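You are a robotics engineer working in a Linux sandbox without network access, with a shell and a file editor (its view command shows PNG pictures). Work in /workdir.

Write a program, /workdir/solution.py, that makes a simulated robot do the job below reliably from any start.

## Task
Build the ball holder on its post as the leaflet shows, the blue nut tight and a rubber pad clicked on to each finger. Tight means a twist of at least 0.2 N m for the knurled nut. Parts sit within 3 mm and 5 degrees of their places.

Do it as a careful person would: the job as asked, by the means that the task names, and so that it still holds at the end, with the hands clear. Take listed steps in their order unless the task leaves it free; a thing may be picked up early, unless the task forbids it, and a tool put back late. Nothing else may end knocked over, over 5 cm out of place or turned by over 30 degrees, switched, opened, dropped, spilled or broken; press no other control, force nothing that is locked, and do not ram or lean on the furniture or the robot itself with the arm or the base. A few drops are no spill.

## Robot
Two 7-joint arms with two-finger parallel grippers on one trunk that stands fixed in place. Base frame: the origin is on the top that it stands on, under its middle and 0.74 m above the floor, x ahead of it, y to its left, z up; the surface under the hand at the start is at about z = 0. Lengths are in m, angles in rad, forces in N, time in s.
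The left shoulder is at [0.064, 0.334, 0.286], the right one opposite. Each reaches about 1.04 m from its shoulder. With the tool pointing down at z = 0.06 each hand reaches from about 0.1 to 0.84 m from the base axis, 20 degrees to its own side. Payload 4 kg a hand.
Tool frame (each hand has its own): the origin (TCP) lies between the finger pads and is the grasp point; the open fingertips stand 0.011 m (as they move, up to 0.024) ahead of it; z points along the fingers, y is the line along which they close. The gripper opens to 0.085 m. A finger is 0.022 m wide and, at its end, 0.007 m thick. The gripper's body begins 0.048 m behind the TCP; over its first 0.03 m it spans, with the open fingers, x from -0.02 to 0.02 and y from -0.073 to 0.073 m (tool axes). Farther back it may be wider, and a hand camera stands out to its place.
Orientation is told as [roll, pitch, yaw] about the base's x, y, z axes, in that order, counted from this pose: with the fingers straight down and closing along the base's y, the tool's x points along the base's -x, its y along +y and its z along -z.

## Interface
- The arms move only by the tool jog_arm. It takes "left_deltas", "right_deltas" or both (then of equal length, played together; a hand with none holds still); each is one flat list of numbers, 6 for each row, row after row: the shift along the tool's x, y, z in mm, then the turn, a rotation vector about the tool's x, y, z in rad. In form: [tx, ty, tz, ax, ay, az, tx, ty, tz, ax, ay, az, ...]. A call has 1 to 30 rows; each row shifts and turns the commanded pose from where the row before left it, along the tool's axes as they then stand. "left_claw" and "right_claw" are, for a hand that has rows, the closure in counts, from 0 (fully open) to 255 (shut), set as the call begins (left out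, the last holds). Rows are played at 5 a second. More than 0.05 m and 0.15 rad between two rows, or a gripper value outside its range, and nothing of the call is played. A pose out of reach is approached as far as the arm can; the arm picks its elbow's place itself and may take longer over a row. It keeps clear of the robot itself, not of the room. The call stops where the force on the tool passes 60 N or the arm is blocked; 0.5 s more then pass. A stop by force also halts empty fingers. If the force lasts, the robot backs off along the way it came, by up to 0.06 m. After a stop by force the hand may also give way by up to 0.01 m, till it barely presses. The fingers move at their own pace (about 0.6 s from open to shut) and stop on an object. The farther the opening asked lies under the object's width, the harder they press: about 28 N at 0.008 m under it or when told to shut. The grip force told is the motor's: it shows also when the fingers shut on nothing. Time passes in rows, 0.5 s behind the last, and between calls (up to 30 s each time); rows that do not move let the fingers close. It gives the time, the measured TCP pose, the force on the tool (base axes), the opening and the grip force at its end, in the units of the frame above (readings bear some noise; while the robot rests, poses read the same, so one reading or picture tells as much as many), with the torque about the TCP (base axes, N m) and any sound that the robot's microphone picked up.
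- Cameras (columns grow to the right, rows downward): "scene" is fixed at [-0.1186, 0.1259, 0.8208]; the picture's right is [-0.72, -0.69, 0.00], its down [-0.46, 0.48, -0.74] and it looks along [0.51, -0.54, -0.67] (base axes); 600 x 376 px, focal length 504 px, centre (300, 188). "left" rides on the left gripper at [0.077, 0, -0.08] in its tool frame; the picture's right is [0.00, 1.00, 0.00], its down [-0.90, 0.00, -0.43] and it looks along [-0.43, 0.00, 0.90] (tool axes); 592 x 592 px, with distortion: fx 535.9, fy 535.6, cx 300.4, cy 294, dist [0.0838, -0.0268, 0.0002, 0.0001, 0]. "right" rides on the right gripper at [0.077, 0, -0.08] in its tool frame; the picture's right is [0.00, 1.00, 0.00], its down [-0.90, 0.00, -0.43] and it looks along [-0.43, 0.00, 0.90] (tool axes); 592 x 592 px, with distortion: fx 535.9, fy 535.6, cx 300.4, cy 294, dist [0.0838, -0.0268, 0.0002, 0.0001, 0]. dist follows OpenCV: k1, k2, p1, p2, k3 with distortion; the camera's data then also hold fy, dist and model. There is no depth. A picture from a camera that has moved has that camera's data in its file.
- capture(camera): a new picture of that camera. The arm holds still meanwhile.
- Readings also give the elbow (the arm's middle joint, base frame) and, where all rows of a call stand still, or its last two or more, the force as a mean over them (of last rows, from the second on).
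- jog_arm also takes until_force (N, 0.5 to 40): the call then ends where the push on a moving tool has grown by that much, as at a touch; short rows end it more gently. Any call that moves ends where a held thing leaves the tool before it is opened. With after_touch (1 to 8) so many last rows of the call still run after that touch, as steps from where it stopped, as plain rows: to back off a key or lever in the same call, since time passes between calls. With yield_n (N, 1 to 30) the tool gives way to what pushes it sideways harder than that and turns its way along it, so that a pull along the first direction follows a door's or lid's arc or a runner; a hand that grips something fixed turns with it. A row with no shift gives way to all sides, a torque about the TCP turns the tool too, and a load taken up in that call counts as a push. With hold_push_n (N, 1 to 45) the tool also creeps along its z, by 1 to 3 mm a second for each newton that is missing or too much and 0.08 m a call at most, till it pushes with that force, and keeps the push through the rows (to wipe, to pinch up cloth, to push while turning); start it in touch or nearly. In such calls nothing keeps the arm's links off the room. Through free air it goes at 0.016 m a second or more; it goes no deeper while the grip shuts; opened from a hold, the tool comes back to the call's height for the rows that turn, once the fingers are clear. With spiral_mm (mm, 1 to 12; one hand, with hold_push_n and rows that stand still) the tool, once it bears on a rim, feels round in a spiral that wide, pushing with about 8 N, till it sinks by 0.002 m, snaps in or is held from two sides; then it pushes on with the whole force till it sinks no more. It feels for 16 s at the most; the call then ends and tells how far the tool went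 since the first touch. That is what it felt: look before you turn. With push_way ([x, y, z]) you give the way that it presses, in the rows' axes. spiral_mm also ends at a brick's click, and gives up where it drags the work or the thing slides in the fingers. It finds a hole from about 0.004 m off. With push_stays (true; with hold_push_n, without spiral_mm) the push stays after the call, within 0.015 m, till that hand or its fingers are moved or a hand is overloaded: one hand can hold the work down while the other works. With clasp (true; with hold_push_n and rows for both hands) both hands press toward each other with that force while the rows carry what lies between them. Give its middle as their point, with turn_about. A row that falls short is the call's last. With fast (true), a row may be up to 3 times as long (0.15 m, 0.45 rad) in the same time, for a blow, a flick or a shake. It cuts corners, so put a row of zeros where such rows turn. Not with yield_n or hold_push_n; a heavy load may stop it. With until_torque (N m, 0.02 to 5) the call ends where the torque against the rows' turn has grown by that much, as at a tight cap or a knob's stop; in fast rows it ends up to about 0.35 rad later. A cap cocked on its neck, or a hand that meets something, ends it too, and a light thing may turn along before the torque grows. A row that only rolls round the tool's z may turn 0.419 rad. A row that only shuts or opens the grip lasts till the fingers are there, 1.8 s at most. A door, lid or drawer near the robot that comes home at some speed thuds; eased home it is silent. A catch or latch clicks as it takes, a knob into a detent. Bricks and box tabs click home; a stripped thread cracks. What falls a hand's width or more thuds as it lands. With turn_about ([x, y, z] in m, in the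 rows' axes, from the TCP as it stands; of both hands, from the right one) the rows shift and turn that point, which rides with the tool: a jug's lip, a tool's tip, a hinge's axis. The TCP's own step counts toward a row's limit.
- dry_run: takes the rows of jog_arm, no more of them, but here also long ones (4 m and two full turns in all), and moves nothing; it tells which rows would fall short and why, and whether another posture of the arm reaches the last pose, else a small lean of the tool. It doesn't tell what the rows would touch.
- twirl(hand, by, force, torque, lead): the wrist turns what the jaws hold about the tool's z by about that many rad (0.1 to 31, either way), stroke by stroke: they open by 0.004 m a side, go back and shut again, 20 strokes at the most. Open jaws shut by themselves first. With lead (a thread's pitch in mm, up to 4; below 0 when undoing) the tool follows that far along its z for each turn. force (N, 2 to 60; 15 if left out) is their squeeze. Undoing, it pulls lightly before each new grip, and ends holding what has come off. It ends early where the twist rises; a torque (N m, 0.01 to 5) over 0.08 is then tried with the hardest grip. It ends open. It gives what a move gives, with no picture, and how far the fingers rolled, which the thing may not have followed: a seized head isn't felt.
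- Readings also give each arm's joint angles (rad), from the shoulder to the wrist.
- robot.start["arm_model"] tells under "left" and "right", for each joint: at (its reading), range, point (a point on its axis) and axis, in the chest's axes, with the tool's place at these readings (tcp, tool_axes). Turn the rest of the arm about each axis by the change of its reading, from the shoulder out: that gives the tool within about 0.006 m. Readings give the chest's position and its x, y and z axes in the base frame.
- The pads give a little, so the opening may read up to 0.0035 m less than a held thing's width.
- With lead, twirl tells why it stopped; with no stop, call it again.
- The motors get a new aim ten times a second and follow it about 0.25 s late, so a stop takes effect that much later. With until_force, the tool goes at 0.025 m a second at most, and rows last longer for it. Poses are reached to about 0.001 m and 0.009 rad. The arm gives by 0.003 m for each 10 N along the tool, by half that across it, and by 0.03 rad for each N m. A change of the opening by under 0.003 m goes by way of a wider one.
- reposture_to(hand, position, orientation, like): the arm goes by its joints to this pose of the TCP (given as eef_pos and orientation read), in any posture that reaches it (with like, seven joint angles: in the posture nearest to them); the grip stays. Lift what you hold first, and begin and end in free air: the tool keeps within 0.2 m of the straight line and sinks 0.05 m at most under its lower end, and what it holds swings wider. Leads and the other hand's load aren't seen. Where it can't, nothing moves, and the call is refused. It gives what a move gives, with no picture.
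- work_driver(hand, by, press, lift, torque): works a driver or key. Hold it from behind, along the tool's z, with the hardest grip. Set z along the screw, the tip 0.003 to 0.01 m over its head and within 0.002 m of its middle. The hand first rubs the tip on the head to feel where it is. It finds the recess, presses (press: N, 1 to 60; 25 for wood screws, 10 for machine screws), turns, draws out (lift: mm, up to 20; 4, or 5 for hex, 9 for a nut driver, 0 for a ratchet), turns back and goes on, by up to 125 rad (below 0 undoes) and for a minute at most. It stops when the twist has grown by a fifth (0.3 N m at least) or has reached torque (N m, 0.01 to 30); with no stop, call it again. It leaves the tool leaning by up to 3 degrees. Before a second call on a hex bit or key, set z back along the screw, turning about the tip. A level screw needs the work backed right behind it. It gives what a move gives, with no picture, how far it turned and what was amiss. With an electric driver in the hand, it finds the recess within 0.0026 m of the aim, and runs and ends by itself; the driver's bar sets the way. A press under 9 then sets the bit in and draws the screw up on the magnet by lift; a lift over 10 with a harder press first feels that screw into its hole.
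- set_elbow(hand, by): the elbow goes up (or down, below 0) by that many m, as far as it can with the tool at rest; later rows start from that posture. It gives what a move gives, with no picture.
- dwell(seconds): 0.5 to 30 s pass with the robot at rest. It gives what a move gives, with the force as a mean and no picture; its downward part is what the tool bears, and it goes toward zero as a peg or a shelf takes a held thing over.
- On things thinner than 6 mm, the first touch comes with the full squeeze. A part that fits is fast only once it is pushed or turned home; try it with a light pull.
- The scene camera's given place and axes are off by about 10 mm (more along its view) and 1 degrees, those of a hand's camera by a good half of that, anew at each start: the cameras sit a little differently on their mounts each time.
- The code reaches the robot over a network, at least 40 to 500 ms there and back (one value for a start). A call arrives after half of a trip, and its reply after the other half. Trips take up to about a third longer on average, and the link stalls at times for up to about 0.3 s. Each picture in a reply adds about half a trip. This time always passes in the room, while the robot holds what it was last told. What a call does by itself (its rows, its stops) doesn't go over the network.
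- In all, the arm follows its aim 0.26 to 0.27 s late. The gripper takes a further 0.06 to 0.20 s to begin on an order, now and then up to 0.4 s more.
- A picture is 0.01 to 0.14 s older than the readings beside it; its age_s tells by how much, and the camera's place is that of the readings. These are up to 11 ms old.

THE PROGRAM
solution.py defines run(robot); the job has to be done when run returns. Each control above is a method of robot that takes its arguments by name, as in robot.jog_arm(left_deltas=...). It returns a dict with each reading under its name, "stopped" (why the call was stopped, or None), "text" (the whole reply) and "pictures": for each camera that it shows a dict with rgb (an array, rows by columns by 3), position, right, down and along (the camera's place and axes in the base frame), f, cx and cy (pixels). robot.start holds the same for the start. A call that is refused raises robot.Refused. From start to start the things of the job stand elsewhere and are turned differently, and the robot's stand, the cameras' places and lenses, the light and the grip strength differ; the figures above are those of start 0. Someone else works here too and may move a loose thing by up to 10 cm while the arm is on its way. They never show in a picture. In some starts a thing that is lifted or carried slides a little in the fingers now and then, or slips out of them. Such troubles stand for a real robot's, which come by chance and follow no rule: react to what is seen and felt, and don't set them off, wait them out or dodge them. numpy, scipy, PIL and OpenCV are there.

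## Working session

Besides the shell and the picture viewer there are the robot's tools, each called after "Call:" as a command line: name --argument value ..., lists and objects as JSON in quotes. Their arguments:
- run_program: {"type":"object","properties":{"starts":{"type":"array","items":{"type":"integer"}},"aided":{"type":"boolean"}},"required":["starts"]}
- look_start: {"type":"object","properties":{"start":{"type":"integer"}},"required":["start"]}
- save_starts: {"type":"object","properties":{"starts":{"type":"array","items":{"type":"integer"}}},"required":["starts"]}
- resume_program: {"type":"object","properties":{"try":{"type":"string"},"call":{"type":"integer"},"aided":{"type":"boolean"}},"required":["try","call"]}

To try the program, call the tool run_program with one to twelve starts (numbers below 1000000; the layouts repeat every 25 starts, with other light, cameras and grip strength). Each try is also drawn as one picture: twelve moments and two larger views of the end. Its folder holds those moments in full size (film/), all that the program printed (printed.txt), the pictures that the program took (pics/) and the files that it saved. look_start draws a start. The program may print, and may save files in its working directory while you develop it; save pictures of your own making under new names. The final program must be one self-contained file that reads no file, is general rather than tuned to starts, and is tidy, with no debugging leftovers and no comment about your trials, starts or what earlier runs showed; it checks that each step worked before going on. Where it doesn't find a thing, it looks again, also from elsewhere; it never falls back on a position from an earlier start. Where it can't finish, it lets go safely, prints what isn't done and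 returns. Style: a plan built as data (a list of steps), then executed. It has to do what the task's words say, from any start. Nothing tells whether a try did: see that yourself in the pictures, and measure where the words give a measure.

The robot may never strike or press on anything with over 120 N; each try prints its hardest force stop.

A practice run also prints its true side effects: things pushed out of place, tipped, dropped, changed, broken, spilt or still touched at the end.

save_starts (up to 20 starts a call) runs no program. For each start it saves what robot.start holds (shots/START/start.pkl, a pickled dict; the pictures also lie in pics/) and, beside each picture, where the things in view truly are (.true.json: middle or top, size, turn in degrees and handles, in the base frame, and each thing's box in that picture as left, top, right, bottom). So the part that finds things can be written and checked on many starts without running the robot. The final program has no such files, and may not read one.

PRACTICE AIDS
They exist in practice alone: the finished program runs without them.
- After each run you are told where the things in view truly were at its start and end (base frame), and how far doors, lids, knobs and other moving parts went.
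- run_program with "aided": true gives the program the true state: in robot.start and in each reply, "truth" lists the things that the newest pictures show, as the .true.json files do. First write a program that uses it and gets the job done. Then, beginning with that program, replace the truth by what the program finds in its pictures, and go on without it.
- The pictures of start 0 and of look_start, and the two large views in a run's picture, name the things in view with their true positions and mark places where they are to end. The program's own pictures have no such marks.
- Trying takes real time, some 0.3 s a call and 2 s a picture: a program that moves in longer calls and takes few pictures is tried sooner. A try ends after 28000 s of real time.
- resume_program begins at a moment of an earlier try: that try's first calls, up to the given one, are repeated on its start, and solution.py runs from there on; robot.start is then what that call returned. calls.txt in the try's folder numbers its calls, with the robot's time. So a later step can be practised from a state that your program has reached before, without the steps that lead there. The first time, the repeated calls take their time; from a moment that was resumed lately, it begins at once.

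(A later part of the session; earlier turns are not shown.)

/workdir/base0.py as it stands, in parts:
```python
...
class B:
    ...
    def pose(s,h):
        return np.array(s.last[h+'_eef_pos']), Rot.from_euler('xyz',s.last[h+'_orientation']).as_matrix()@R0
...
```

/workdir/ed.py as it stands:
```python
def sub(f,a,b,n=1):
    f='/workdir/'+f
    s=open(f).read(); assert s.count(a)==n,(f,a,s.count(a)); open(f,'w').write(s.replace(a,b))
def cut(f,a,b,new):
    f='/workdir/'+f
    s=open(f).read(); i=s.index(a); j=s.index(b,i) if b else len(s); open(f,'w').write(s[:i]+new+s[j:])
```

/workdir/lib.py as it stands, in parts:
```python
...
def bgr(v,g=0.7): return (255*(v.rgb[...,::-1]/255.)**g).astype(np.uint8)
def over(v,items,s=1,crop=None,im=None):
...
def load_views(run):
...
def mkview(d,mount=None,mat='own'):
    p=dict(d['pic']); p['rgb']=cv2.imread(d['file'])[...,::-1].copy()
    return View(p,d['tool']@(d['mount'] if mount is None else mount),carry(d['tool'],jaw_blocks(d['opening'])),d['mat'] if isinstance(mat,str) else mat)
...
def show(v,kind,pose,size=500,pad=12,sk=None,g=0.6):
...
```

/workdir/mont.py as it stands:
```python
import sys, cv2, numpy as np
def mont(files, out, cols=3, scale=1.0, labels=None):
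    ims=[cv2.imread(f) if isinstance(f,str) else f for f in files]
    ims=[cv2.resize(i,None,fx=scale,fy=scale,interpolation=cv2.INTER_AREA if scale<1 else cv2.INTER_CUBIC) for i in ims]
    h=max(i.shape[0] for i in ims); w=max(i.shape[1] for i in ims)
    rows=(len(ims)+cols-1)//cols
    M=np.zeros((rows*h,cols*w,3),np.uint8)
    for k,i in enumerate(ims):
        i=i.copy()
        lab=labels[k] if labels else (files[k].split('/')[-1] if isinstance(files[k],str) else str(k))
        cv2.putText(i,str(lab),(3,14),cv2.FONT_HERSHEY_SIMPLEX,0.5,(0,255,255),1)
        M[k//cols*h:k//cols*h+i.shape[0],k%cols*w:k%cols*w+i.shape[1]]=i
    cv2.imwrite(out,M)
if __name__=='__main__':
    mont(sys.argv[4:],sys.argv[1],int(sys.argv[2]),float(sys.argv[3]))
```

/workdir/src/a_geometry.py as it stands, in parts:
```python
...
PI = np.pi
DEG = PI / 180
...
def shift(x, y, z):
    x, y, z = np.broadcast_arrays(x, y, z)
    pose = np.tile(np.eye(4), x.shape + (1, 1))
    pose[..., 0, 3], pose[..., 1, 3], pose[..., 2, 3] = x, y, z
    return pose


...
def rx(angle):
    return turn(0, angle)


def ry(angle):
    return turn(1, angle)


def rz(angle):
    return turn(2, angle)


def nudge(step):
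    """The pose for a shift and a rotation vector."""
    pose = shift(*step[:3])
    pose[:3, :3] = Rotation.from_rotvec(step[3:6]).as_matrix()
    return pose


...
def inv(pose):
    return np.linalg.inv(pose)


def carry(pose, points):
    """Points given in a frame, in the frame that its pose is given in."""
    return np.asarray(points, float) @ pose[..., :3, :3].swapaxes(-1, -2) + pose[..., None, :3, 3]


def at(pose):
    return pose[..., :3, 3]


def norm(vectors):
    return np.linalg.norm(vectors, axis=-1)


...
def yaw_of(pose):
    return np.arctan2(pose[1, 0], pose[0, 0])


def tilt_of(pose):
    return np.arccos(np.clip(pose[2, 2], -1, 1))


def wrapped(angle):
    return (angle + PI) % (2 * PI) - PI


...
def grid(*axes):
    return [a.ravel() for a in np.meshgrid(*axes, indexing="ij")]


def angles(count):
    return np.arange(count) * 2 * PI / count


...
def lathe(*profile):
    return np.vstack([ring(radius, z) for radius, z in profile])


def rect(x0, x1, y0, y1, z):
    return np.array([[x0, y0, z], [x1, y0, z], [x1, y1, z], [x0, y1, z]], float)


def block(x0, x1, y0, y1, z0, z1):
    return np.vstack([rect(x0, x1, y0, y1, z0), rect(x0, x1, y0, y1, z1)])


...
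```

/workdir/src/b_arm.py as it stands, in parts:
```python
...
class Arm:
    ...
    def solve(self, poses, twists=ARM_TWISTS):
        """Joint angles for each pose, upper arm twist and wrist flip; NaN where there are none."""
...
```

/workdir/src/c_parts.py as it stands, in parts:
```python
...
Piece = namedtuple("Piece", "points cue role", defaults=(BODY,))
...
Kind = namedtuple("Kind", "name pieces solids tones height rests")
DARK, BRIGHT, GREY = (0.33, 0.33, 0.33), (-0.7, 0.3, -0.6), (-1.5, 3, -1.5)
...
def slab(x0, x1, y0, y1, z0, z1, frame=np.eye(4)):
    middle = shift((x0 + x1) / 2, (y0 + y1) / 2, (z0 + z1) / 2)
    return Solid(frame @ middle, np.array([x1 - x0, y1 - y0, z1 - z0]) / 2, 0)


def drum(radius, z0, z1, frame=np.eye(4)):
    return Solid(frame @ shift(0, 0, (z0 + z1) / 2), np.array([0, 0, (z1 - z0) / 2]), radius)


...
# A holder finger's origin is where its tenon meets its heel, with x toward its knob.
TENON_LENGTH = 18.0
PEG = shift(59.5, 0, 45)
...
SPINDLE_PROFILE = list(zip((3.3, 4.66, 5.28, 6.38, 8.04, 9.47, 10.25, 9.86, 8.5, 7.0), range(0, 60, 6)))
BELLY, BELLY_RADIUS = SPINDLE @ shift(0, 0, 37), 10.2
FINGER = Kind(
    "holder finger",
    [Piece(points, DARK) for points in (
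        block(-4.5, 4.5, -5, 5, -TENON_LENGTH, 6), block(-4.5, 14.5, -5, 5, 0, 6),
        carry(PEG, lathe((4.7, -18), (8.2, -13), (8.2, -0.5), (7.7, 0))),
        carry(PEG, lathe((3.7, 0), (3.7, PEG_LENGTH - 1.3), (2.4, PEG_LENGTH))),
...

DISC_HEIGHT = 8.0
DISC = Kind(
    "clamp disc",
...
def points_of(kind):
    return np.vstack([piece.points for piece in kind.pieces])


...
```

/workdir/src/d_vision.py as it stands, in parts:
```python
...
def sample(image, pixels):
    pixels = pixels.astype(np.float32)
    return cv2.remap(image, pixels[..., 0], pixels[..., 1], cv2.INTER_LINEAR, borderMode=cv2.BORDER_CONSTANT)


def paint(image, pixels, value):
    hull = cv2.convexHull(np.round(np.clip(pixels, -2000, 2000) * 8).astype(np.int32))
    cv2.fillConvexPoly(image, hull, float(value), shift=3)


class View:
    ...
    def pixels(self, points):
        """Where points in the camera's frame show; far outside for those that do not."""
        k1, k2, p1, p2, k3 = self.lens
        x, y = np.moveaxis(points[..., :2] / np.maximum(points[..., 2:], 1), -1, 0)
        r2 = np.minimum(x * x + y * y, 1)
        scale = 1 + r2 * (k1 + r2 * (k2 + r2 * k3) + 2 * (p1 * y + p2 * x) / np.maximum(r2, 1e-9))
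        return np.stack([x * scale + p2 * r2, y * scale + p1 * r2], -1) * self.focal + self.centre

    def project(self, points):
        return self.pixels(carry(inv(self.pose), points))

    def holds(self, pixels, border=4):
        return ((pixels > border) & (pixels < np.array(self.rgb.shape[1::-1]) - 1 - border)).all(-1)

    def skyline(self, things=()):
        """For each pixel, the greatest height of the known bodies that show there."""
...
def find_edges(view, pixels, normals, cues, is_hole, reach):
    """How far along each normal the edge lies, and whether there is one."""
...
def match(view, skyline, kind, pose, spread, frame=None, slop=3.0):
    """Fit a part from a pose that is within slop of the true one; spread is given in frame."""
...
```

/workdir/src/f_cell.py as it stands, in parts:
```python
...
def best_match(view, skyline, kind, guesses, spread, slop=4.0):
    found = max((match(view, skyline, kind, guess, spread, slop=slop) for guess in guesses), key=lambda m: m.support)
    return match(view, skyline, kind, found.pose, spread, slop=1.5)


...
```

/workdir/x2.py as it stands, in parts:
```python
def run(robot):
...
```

Call:
resume_program --try "009_start7" --call 61 --aided true

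```text
start 7: the program ran to its end; ended at 203 s after 67 calls; force stops 0; side effects: none; picture: runs/011_start7/film.png
truly, at the start (base frame, m): holder hub middle [0.427, -0.026, 0.013], turned 42.0 degrees; holder finger middle [0.248, 0.119, 0.009], turned 60.0 degrees; holder finger middle [0.131, 0.088, 0.01], turned -106.0 degrees; holder finger middle [0.041, 0.207, 0.01], turned 17.0 degrees; holder finger middle [0.412, -0.204, 0.009], turned -104.0 degrees; holder finger middle [0.172, -0.161, 0.009], turned -35.0 degrees; clamp disc middle [0.437, -0.362, 0.004], turned 151.0 degrees; knurled nut middle [0.075, -0.171, 0.008], turned 172.0 degrees; rubber pad middle [0.283, -0.047, 0.009], turned 22.0 degrees; rubber pad middle [0.346, 0.215, 0.009], turned -160.0 degrees; rubber pad middle [0.146, -0.075, 0.009], turned -74.0 degrees; rubber pad middle [0.057, -0.218, 0.009], turned 19.0 degrees; rubber pad middle [0.326, -0.209, 0.009], turned -177.0 degrees; leaflet middle [0.604, -0.133, 0.133], turned -89.0 degrees; parts bin middle [0.59, 0.195, 0.063], turned -88.0 degrees; finger stand middle [0.324, 0.084, 0.011], turned -91.0 degrees
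truly, at the end (base frame, m): holder finger middle [0.248, 0.119, 0.009], turned 60.0 degrees; holder finger middle [0.131, 0.088, 0.01], turned -106.0 degrees; holder finger middle [0.041, 0.207, 0.01], turned 17.0 degrees; holder finger middle [0.26, -0.489, 0.009], turned 66.0 degrees; holder finger middle [0.412, -0.204, 0.009], turned -104.0 degrees; holder finger middle [0.172, -0.161, 0.009], turned -35.0 degrees; clamp disc middle [0.437, -0.362, 0.004], turned 151.0 degrees; knurled nut middle [0.075, -0.171, 0.008], turned 172.0 degrees; rubber pad middle [0.346, 0.215, 0.009], turned -160.0 degrees; rubber pad middle [0.146, -0.075, 0.009], turned -74.0 degrees; rubber pad middle [0.057, -0.218, 0.009], turned 19.0 degrees; rubber pad middle [0.326, -0.209, 0.009], turned -177.0 degrees; finger stand middle [0.324, 0.084, 0.011], turned -91.0 degrees; sight tube middle [0.192, 0.379, 0.038], turned -180.0 degrees; sight tube middle [0.238, 0.379, 0.038], turned -180.0 degrees; air coupling middle [0.32, 0.37, 0.024], turned -90.0 degrees
t 202.7 cpu 3 calls 128
```

```bash
cd /workdir && cat > fm.py <<'E'
from lib import *
ds=load_views('011_start7'); V=[mkview(d) for d in ds]; print(len(V))
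def from_truth(t):
    best=[]
    for s in (1,-1):
        for pitch in (0,):
            R=rz(t[3]*DEG)@rx(s*t[4]*DEG); best.append(shift(*t[:3])@R@shift(-31.5,0,-18))
    return best
if __name__=='__main__':
    ims=[]
    for v,d in zip(V,ds):
        c=np.array([412,-204,9]) if at(v.pose)[1]<-30 and len(ims)<len(V)-6 else np.array([131,88,10])
        q=v.project(c[None])[0].astype(int); a=np.clip(q-170,0,592-340)
        ims.append(bgr(v,0.5)[a[1]:a[1]+340,a[0]:a[0]+340])
    mont(ims[:16],'view/a.png',4,1.0)
E
python3 fm.py
```

```text
19
```

View /workdir/view/a.png

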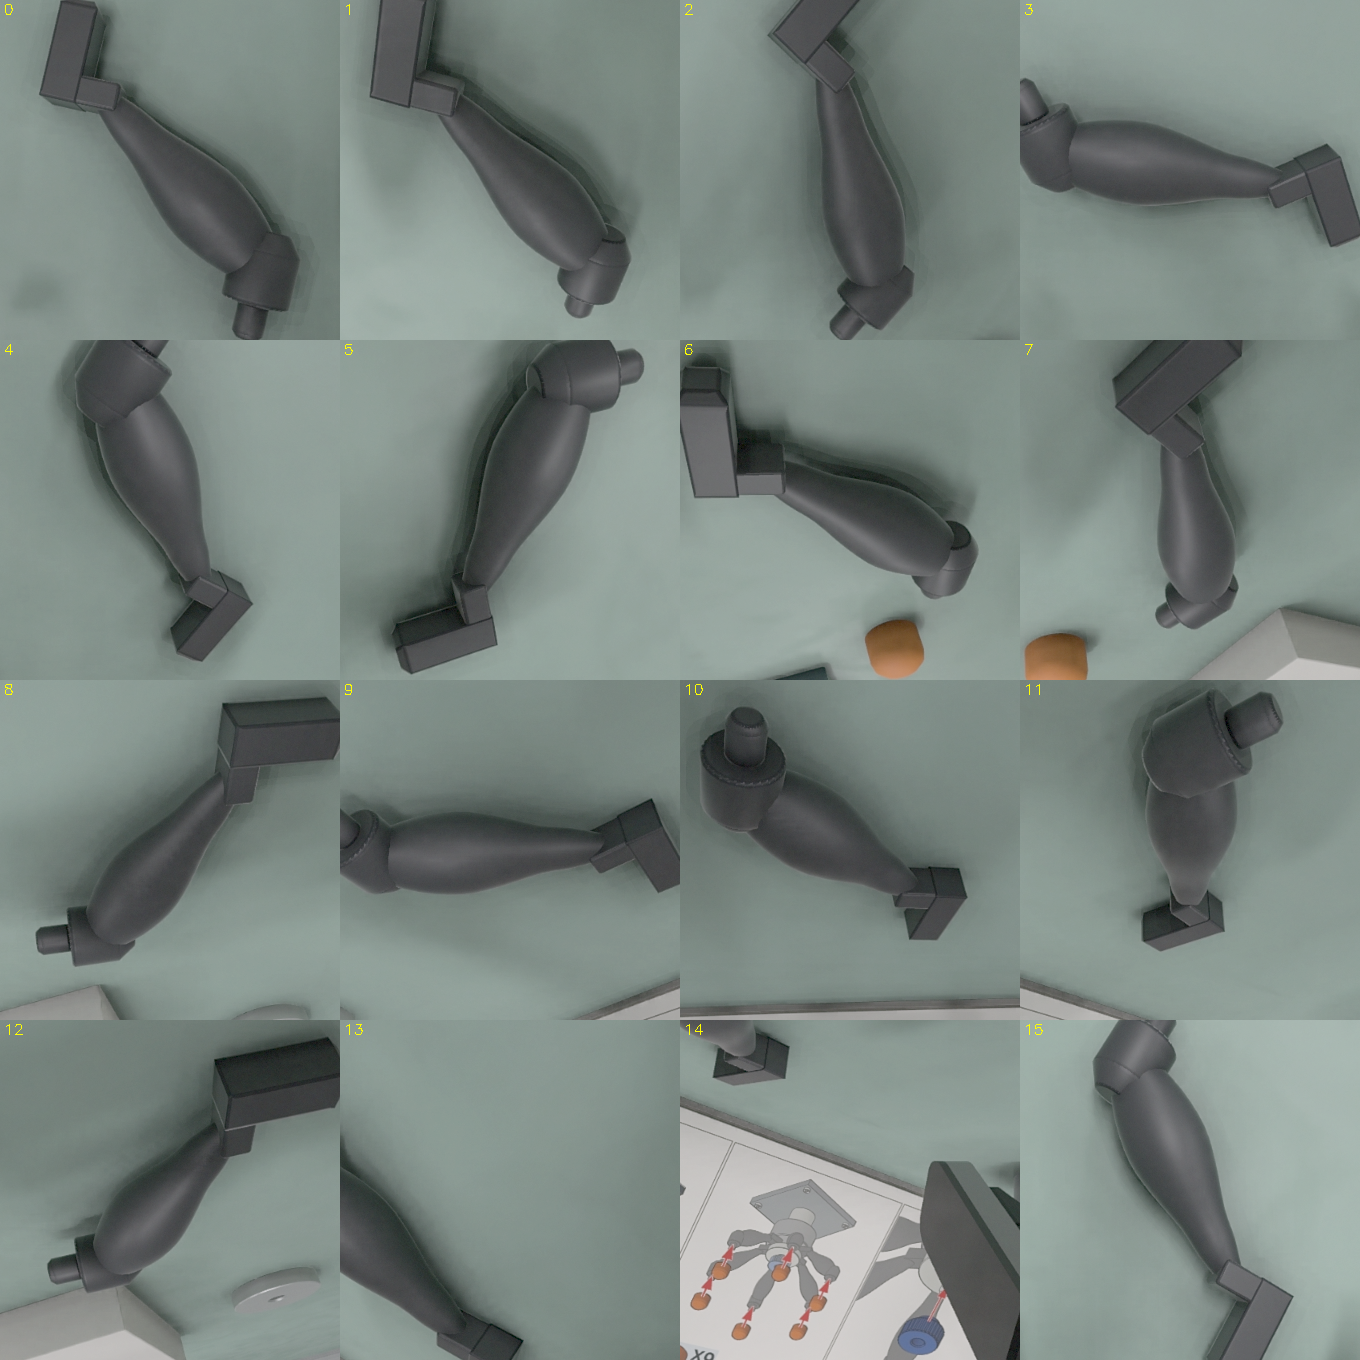

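```bash
cd /workdir && cat > fm2.py <<'E'
from fm import *
S=np.array([0,6,12,18,23,28,32,36,40,44,48,52,56.])
P0=dict(ta=4.5,tb=5.,tl=18.,cx=.3,cy=1.,cz=1.5,top=6.,hl=14.5,hw=4.7,hz=0.,ht=6.,kx=59.5,kr0=4.7,kz0=27.,kr=8.2,kz1=32.,kz2=45.,gr=3.7,gz=54.,gc=1.2,gcz=1.2,se=56.7,so=3.9,sy=1.,bias=0.)
for i,s in enumerate(S): P0['r%d'%i]=float(np.interp(s,range(0,60,6),[r for r,_ in SPINDLE_PROFILE]))
def model(P):
    globals().update(P); SP=shift(12,0,so)@ry(se*DEG); pr=[(P['r%d'%i],s) for i,s in enumerate(S)]
    pcs=[np.vstack([block(-ta,ta,-tb,tb,-tl+cz,top),rect(-ta+cx,ta-cx,-tb+cy,tb-cy,-tl)]),block(0,hl,-hw,hw,hz,ht),
      lathe((kr0,kz0),(kr,kz1),(kr,kz2-.5),(kr-.5,kz2))+[kx,0,0],lathe((gr,kz2),(gr,gz-gcz),(gr-gc,gz))+[kx,0,0]]
    pcs+=[carry(SP,lathe(*pr[a:b])*[1,sy,1]) for a,b in((0,3),(2,4),(3,5),(4,13))]
    return FINGER._replace(pieces=[Piece(p,DARK) for p in pcs])
def outline_idx(view,kind,sa):
    # like outline, with vertex indices
    bodies=np.zeros(view.rgb.shape[:2],np.uint8); out=[]; o=0
    for pc in kind.pieces:
        px=view.pixels(carry(sa,pc.points)); paint(bodies,px,1)
        od=cv2.convexHull(px.astype(np.float32),returnPoints=False).ravel(); od=np.r_[od,od[0]]
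        sd=np.diff(px[od],axis=0); run=np.r_[0,np.cumsum(norm(sd)+1e-9)]; st=np.arange(1,run[-1],2.); j=np.searchsorted(run,st)-1; w=(st-run[j])/(run[j+1]-run[j])
        out.append(np.c_[od[j]+o,od[j+1]+o,w,np.c_[sd[j,1],-sd[j,0]]/norm(sd[j])[:,None],px[od[j]]+w[:,None]*sd[j]]); o+=len(px)
    out=np.vstack(out); return out[sample(bodies,(out[:,5:7]+2.5*out[:,3:5])[None])[0]==0]
def bundle(sights,poses,P,free,reaches,mount=True):
    # sights: (view,pose index,skyline)
    keys=list(free); n=len(poses); x=np.zeros(len(keys)+6*n+6+6*len(sights))
    pri=np.r_[np.full(len(keys),1/3.),np.zeros(6*n),np.array([1/.2]*3+[1/.001]*3)*(3 if mount else 1e3),np.tile([1/.15]*3+[1/.0006]*3,len(sights))*3]
    sc=np.r_[np.ones(len(keys)),np.tile([1,1,1,.02,.02,.02],n+1+len(sights))]
    def un(x):
        Q=dict(P); Q.update({k:P[k]+x[i] for i,k in enumerate(keys)}); r=x[len(keys):].reshape(-1,6)
        return Q,[p@shift(30,0,18)@nudge(r[i])@shift(-30,0,-18) for i,p in enumerate(poses)],[inv(v.pose@nudge(r[n]+r[n+1+i])) for i,(v,_,_) in enumerate(sights)]
    for reach in reaches:
        Q,ps,cams=un(x); K=model(Q); obs=[]
        for (v,i,sk),c in zip(sights,cams):
            o=outline_idx(v,K,c@ps[i]); o=o[v.holds(o[:,5:7],6)&(sample(sk,o[None,:,5:7])[0]<900)]
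            d,f=find_edges(v,o[:,5:7],o[:,3:5],np.tile(DARK,(len(o),1)),np.zeros(len(o),bool),reach)
            o[:,5:7]+=d[:,None]*o[:,3:5]; obs.append(o[f])
        def res(x):
            Q,ps,cams=un(x); X=points_of(model(Q)); r=[]
            for (v,i,_),c,o in zip(sights,cams,obs):
                p=X[o[:,0].astype(int)]*(1-o[:,2:3])+X[o[:,1].astype(int)]*o[:,2:3]
                r.append(((v.pixels(carry(c@ps[i],p))-o[:,5:7])*o[:,3:5]).sum(1)+Q['bias'])
            return np.concatenate(r)
        r=res(x); J=np.array([(res(x+np.eye(len(x))[k]*sc[k]*.01)-r)/(sc[k]*.01) for k in range(len(x))]).T; dx=np.zeros(len(x))
        for soft in np.linspace(1,.2,7)*reach:
            W=1/(1+((r+J@dx)/soft)**2); H=(J.T*W)@J+np.diag(pri**2+1e-6); dx=-np.linalg.solve(H,(J.T*W)@r+pri**2*x)
        x=x+dx
    r=res(x); Q,ps,cams=un(x); o=np.cumsum([0]+[len(b) for b in obs])
    print('med',np.array([np.median(abs(r[a:b])) for a,b in zip(o,o[1:])]),'mount',x[len(keys)+6*n:][:6]*[1,1,1,1e3,1e3,1e3])
    return Q,ps,cams
def init(v,t):
    g=[p@rz(a) for p in from_truth(t) for a in(-.1,.1)]
    return best_match(v,v.skyline(),FINGER,g,(5,5,1,.15,.15,.15)).pose
if __name__=='__main__':
    poses=[init(V[0],(412,-204,9,-104,90)),init(V[15],(131,88,10,-106,101))]
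    sights=[(v,int(i>=15),v.skyline()) for i,v in enumerate(V)]
    _,poses,_=bundle(sights,poses,P0,[],(8,6,4))
    Q,poses,cams=bundle(sights,poses,P0,[k for k in P0 if k not in('top','r0','r12')],(5,4,3,2.5,2.5))
    print({k:round(float(v),2) for k,v in Q.items()})
    for p in poses: print(carry(p,[[31.5,0,18]]),tilt_of(p)/DEG,p[2],(p@BELLY)[2,3],carry(p,points_of(model(Q)))[:,2].min())
    pickle.dump((Q,poses),open('FM.pkl','wb')); ims=[]
    for i in (3,5,6,8,10,11):
        V[i].pose=inv(cams[i]); ims.append(show(V[i],model(Q),poses[0],640,g=0.5))
    mont(ims,'view/a.png',3,0.8)
E
time python3 fm2.py
```

```text
19
med [0.65 0.77 0.85 0.99 0.8  0.88 0.87 0.86 0.78 0.92 0.66 1.05 0.9  0.6  0.77 0.72 0.71 0.73 0.83] mount [ 0.15  0.25  0.65 -0.81 -0.11 -0.51]
med [0.21 0.16 0.52 0.17 0.24 0.22 0.27 0.25 0.22 0.29 0.3  0.24 0.36 0.27 0.45 0.2  0.19 0.48 0.24] mount [ 0.1   0.3  -0.01 -0.18  0.23 -0.05]
{'ta': 4.65, 'tb': 5.18, 'tl': 19.95, 'cx': 1.61, 'cy': 1.67, 'cz': 1.87, 'top': 6.0, 'hl': 14.71, 'hw': 4.76, 'hz': -0.82, 'ht': 5.96, 'kx': 60.02, 'kr0': 4.92, 'kz0': 26.49, 'kr': 8.33, 'kz1': 31.51, 'kz2': 44.23, 'gr': 3.87, 'gz': 53.29, 'gc': 1.07, 'gcz': 1.5, 'se': 56.57, 'so': 3.75, 'sy': 1.01, 'bias': 0.17, 'r0': 3.3, 'r1': 4.79, 'r2': 5.42, 'r3': 6.47, 'r4': 7.89, 'r5': 9.08, 'r6': 9.9, 'r7': 10.31, 'r8': 10.15, 'r9': 9.63, 'r10': 8.5, 'r11': 7.5, 'r12': 7.0}
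[[ 410.47 -203.8     9.46]] 90.3849372899963 [ 0.12  0.99 -0.01  5.85] 10.779293421933172 0.11145232353023449
[[129.96  88.21   9.64]] 101.46377611607966 [ 0.18  0.96 -0.2   7.47] 10.484899551080927 0.09627003662638334
real	0m6.440s
user	0m7.617s
sys	0m0.308s
```

View /workdir/view/a.png

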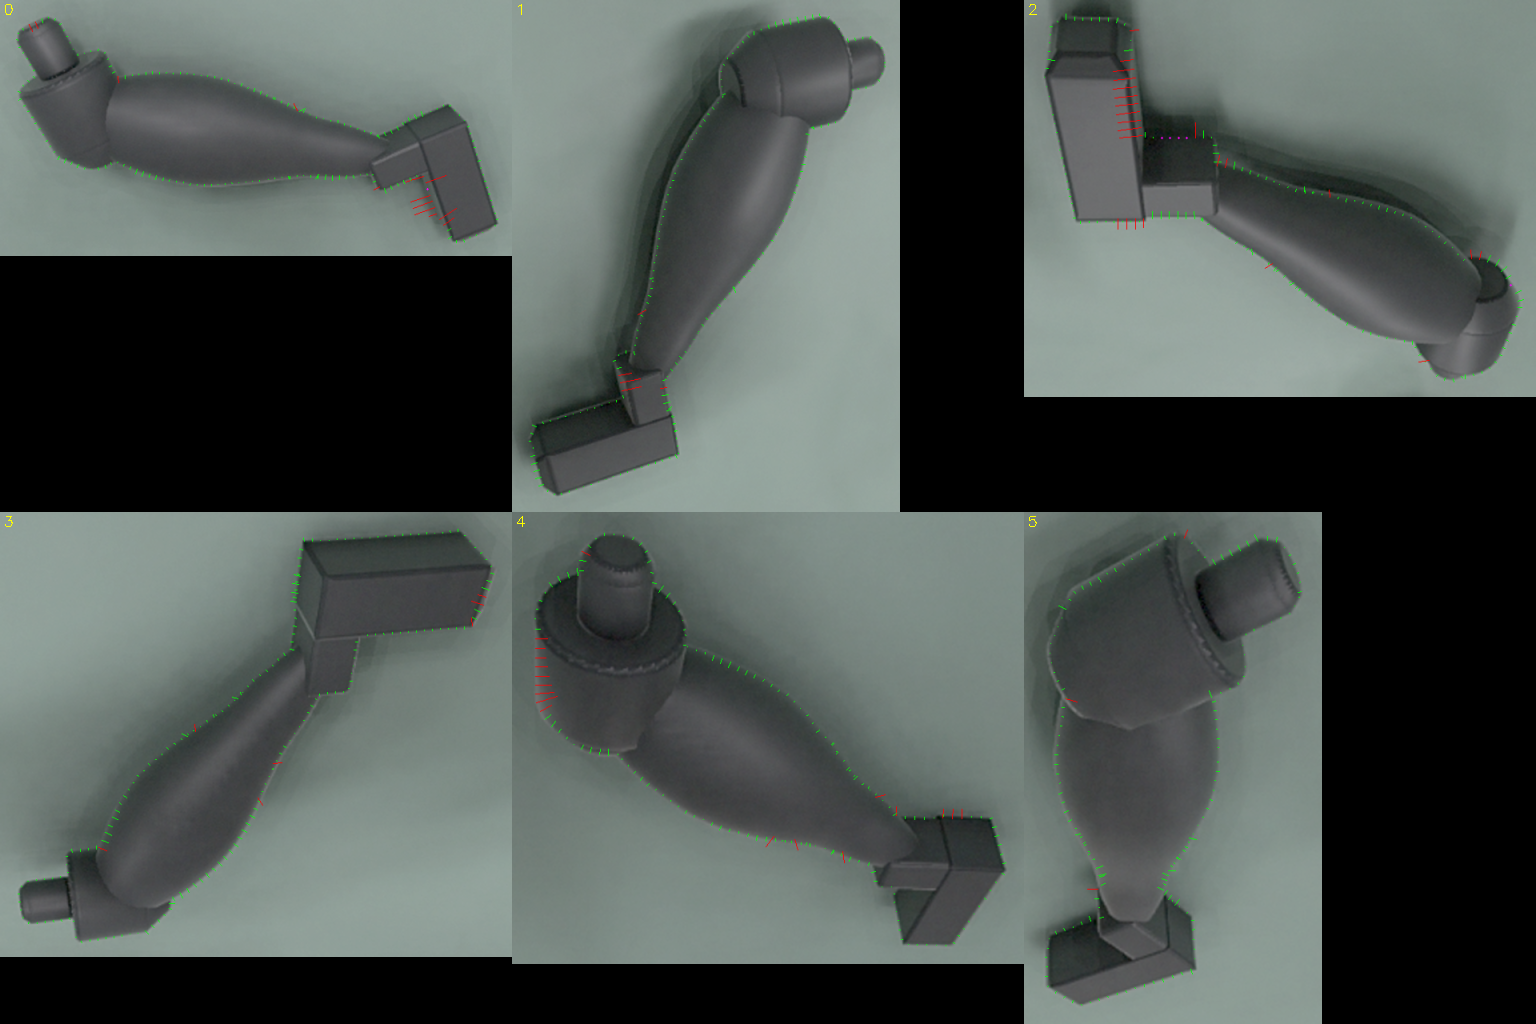

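```bash
cd /workdir && python3 - <<'E'
from ed import *
cut('src/c_parts.py','TENON_LENGTH =','\nDISC_HEIGHT','''TENON_LENGTH, HEEL_HEIGHT = 19.1, 6.85
PEG, PEG_LENGTH = shift(60, 0, 45.1), 9.05
SPINDLE = shift(12, 0, 4.6) @ ry(56.6 * DEG)
SPINDLE_PROFILE = list(zip((3.3, 4.8, 5.45, 6.5, 7.95, 9.15, 9.95, 10.37, 10.2, 9.68, 8.55, 7.55, 7),
                           (0, 6, 12, 18, 23, 28, 32, 36, 40, 44, 48, 52, 56)))
BELLY, BELLY_RADIUS = SPINDLE @ shift(0, 0, 37), 10.6
FINGER = Kind(
    "holder finger",
    [Piece(points, DARK) for points in (
        np.vstack([block(-4.68, 4.68, -5.2, 5.2, 1.9 - TENON_LENGTH, HEEL_HEIGHT),
                   rect(-3.05, 3.05, -3.5, 3.5, -TENON_LENGTH)]),
        block(0, 14.7, -4.8, 4.8, 0, HEEL_HEIGHT),
        carry(PEG, lathe((4.95, -17.75), (8.36, -12.7), (8.36, -0.5), (7.85, 0))),
        carry(PEG, lathe((3.9, 0), (3.9, PEG_LENGTH - 1.5), (2.8, PEG_LENGTH))),
        carry(SPINDLE, lathe(*SPINDLE_PROFILE[:3])), carry(SPINDLE, lathe(*SPINDLE_PROFILE[2:4])),
        carry(SPINDLE, lathe(*SPINDLE_PROFILE[3:])))],
    [slab(-4.6, 4.6, -5.1, 5.1, -TENON_LENGTH, HEEL_HEIGHT), slab(0, 14.7, -4.8, 4.8, 0, HEEL_HEIGHT),
     drum(5.5, 4, 16, SPINDLE), drum(10, 20, 52, SPINDLE), drum(8.3, -16, 0, PEG), drum(3.9, 0, PEG_LENGTH, PEG)],
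    [(-0.5, -0.04), (-0.4, 0.2), (-4, -0.6)], 10,
    (rz(angles(24))[:, None] @ shift(0, 0, 10) @ ry(PI / 2) @ rz(angles(6) + PI / 2) @ shift(0, 0, -26)
     @ inv(SPINDLE)).reshape(-1, 4, 4))
''')
E
cat >> lib.py <<'E'
def truths(d,name=''):
    t=d['truth']; t=t['things'] if isinstance(t,dict) else t
    return [x for x in t or [] if name in x['name']]
def ferr(d,pose):
    c=carry(pose,[[31.85,0,17.5]])[0]; T=min(truths(d,'holder finger'),key=lambda t:norm(np.array(t['centre'])*1000-c))
    return np.r_[c-np.array(T['centre'])*1000,wrapped(yaw_of(pose)-T['yaw']*DEG)/DEG,tilt_of(pose)/DEG-T['tilt']]
E
cat > t9.py <<'E'
from lib import *
ds=load_views('010_start7'); ims=[]
for i,j in ((1,1),(12,12),(13,12)):
    d=ds[i]; v=mkview(d); sk=v.skyline(); hold=ds[j]['hold']; P=d['tool']@hold; contact=shift(*at(P@BELLY))@d['tool']; contact[:3,3]=at(P@BELLY)
    t0=time.time(); roll,pitch=grid(np.array([0,-12,12,-25,25])*DEG,np.array([0,-6,6])*DEG)
    G=contact@ry(pitch)@inv(contact)@P@SPINDLE@rz(roll)@inv(SPINDLE)
    ms=[match(v,sk,FINGER,g,(2,.1,2,.1,.1,.1),contact,4) for g in G]
    print(np.array([m.support for m in ms]),time.time()-t0)
    m=max(ms,key=lambda m:m.support)
    for k in range(2):
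        m=match(v,sk,FINGER,m.pose,(2,.1,2,.1,.1,.1),contact,1); print(m.support,m.seen,ferr(d,m.pose),at(inv(d['tool'])@m.pose@BELLY),carry(inv(d['tool'])@m.pose,[[0,0,-19]]))
    im=bgr(v,.5); im[(sk>900)&(cv2.erode((sk>900).astype(np.uint8),np.ones((3,3)))==0)]=(255,0,0); ims.append(over(v,[(FINGER,m.pose)],1.6,im=im)[150:,250:750])
mont(ims,'view/a.png',3)
E
python3 t9.py
```

```text
[0.63 0.63 0.63 0.63 0.63 0.62 0.82 0.63 0.67 0.63 0.64 0.63 0.8  0.79 0.77] 0.30208897590637207
0.7602739726027398 0.73 [-2.47 -0.01  2.67  2.89 -3.16] [ 2.43 -0.26 16.74] [[62.06 12.67 23.75]]
0.7552447552447552 0.7258883248730964 [-2.19 -0.05  2.35  2.56 -2.67] [ 2.21 -0.24 17.03] [[61.84 12.66 24.16]]
[0.93 0.93 0.94 0.93 0.93 0.93 0.91 0.89 0.93 0.93 0.93 0.93 0.58 0.56 0.47] 0.29018259048461914
0.9536423841059603 0.755 [0.22 1.16 0.06 1.63 0.6 ] [-8.56 -0.13 22.56] [[27.56  9.51 71.29]]
0.9536423841059603 0.755 [0.22 1.15 0.05 1.5  0.74] [-8.58 -0.12 22.58] [[27.55  9.49 71.32]]
[0.96 0.96 0.96 0.95 0.96 0.95 0.96 0.86 0.96 0.95 0.95 0.95 0.53 0.58 0.52] 0.29119157791137695
0.9666666666666667 0.7537688442211056 [-0.01  0.7   0.12  1.88  0.48] [-8.53 -0.14 22.56] [[27.47  9.4  71.41]]
0.9666666666666667 0.7537688442211056 [-0.    0.69  0.1   1.76  0.63] [-8.53 -0.13 22.58] [[27.45  9.38 71.44]]
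```

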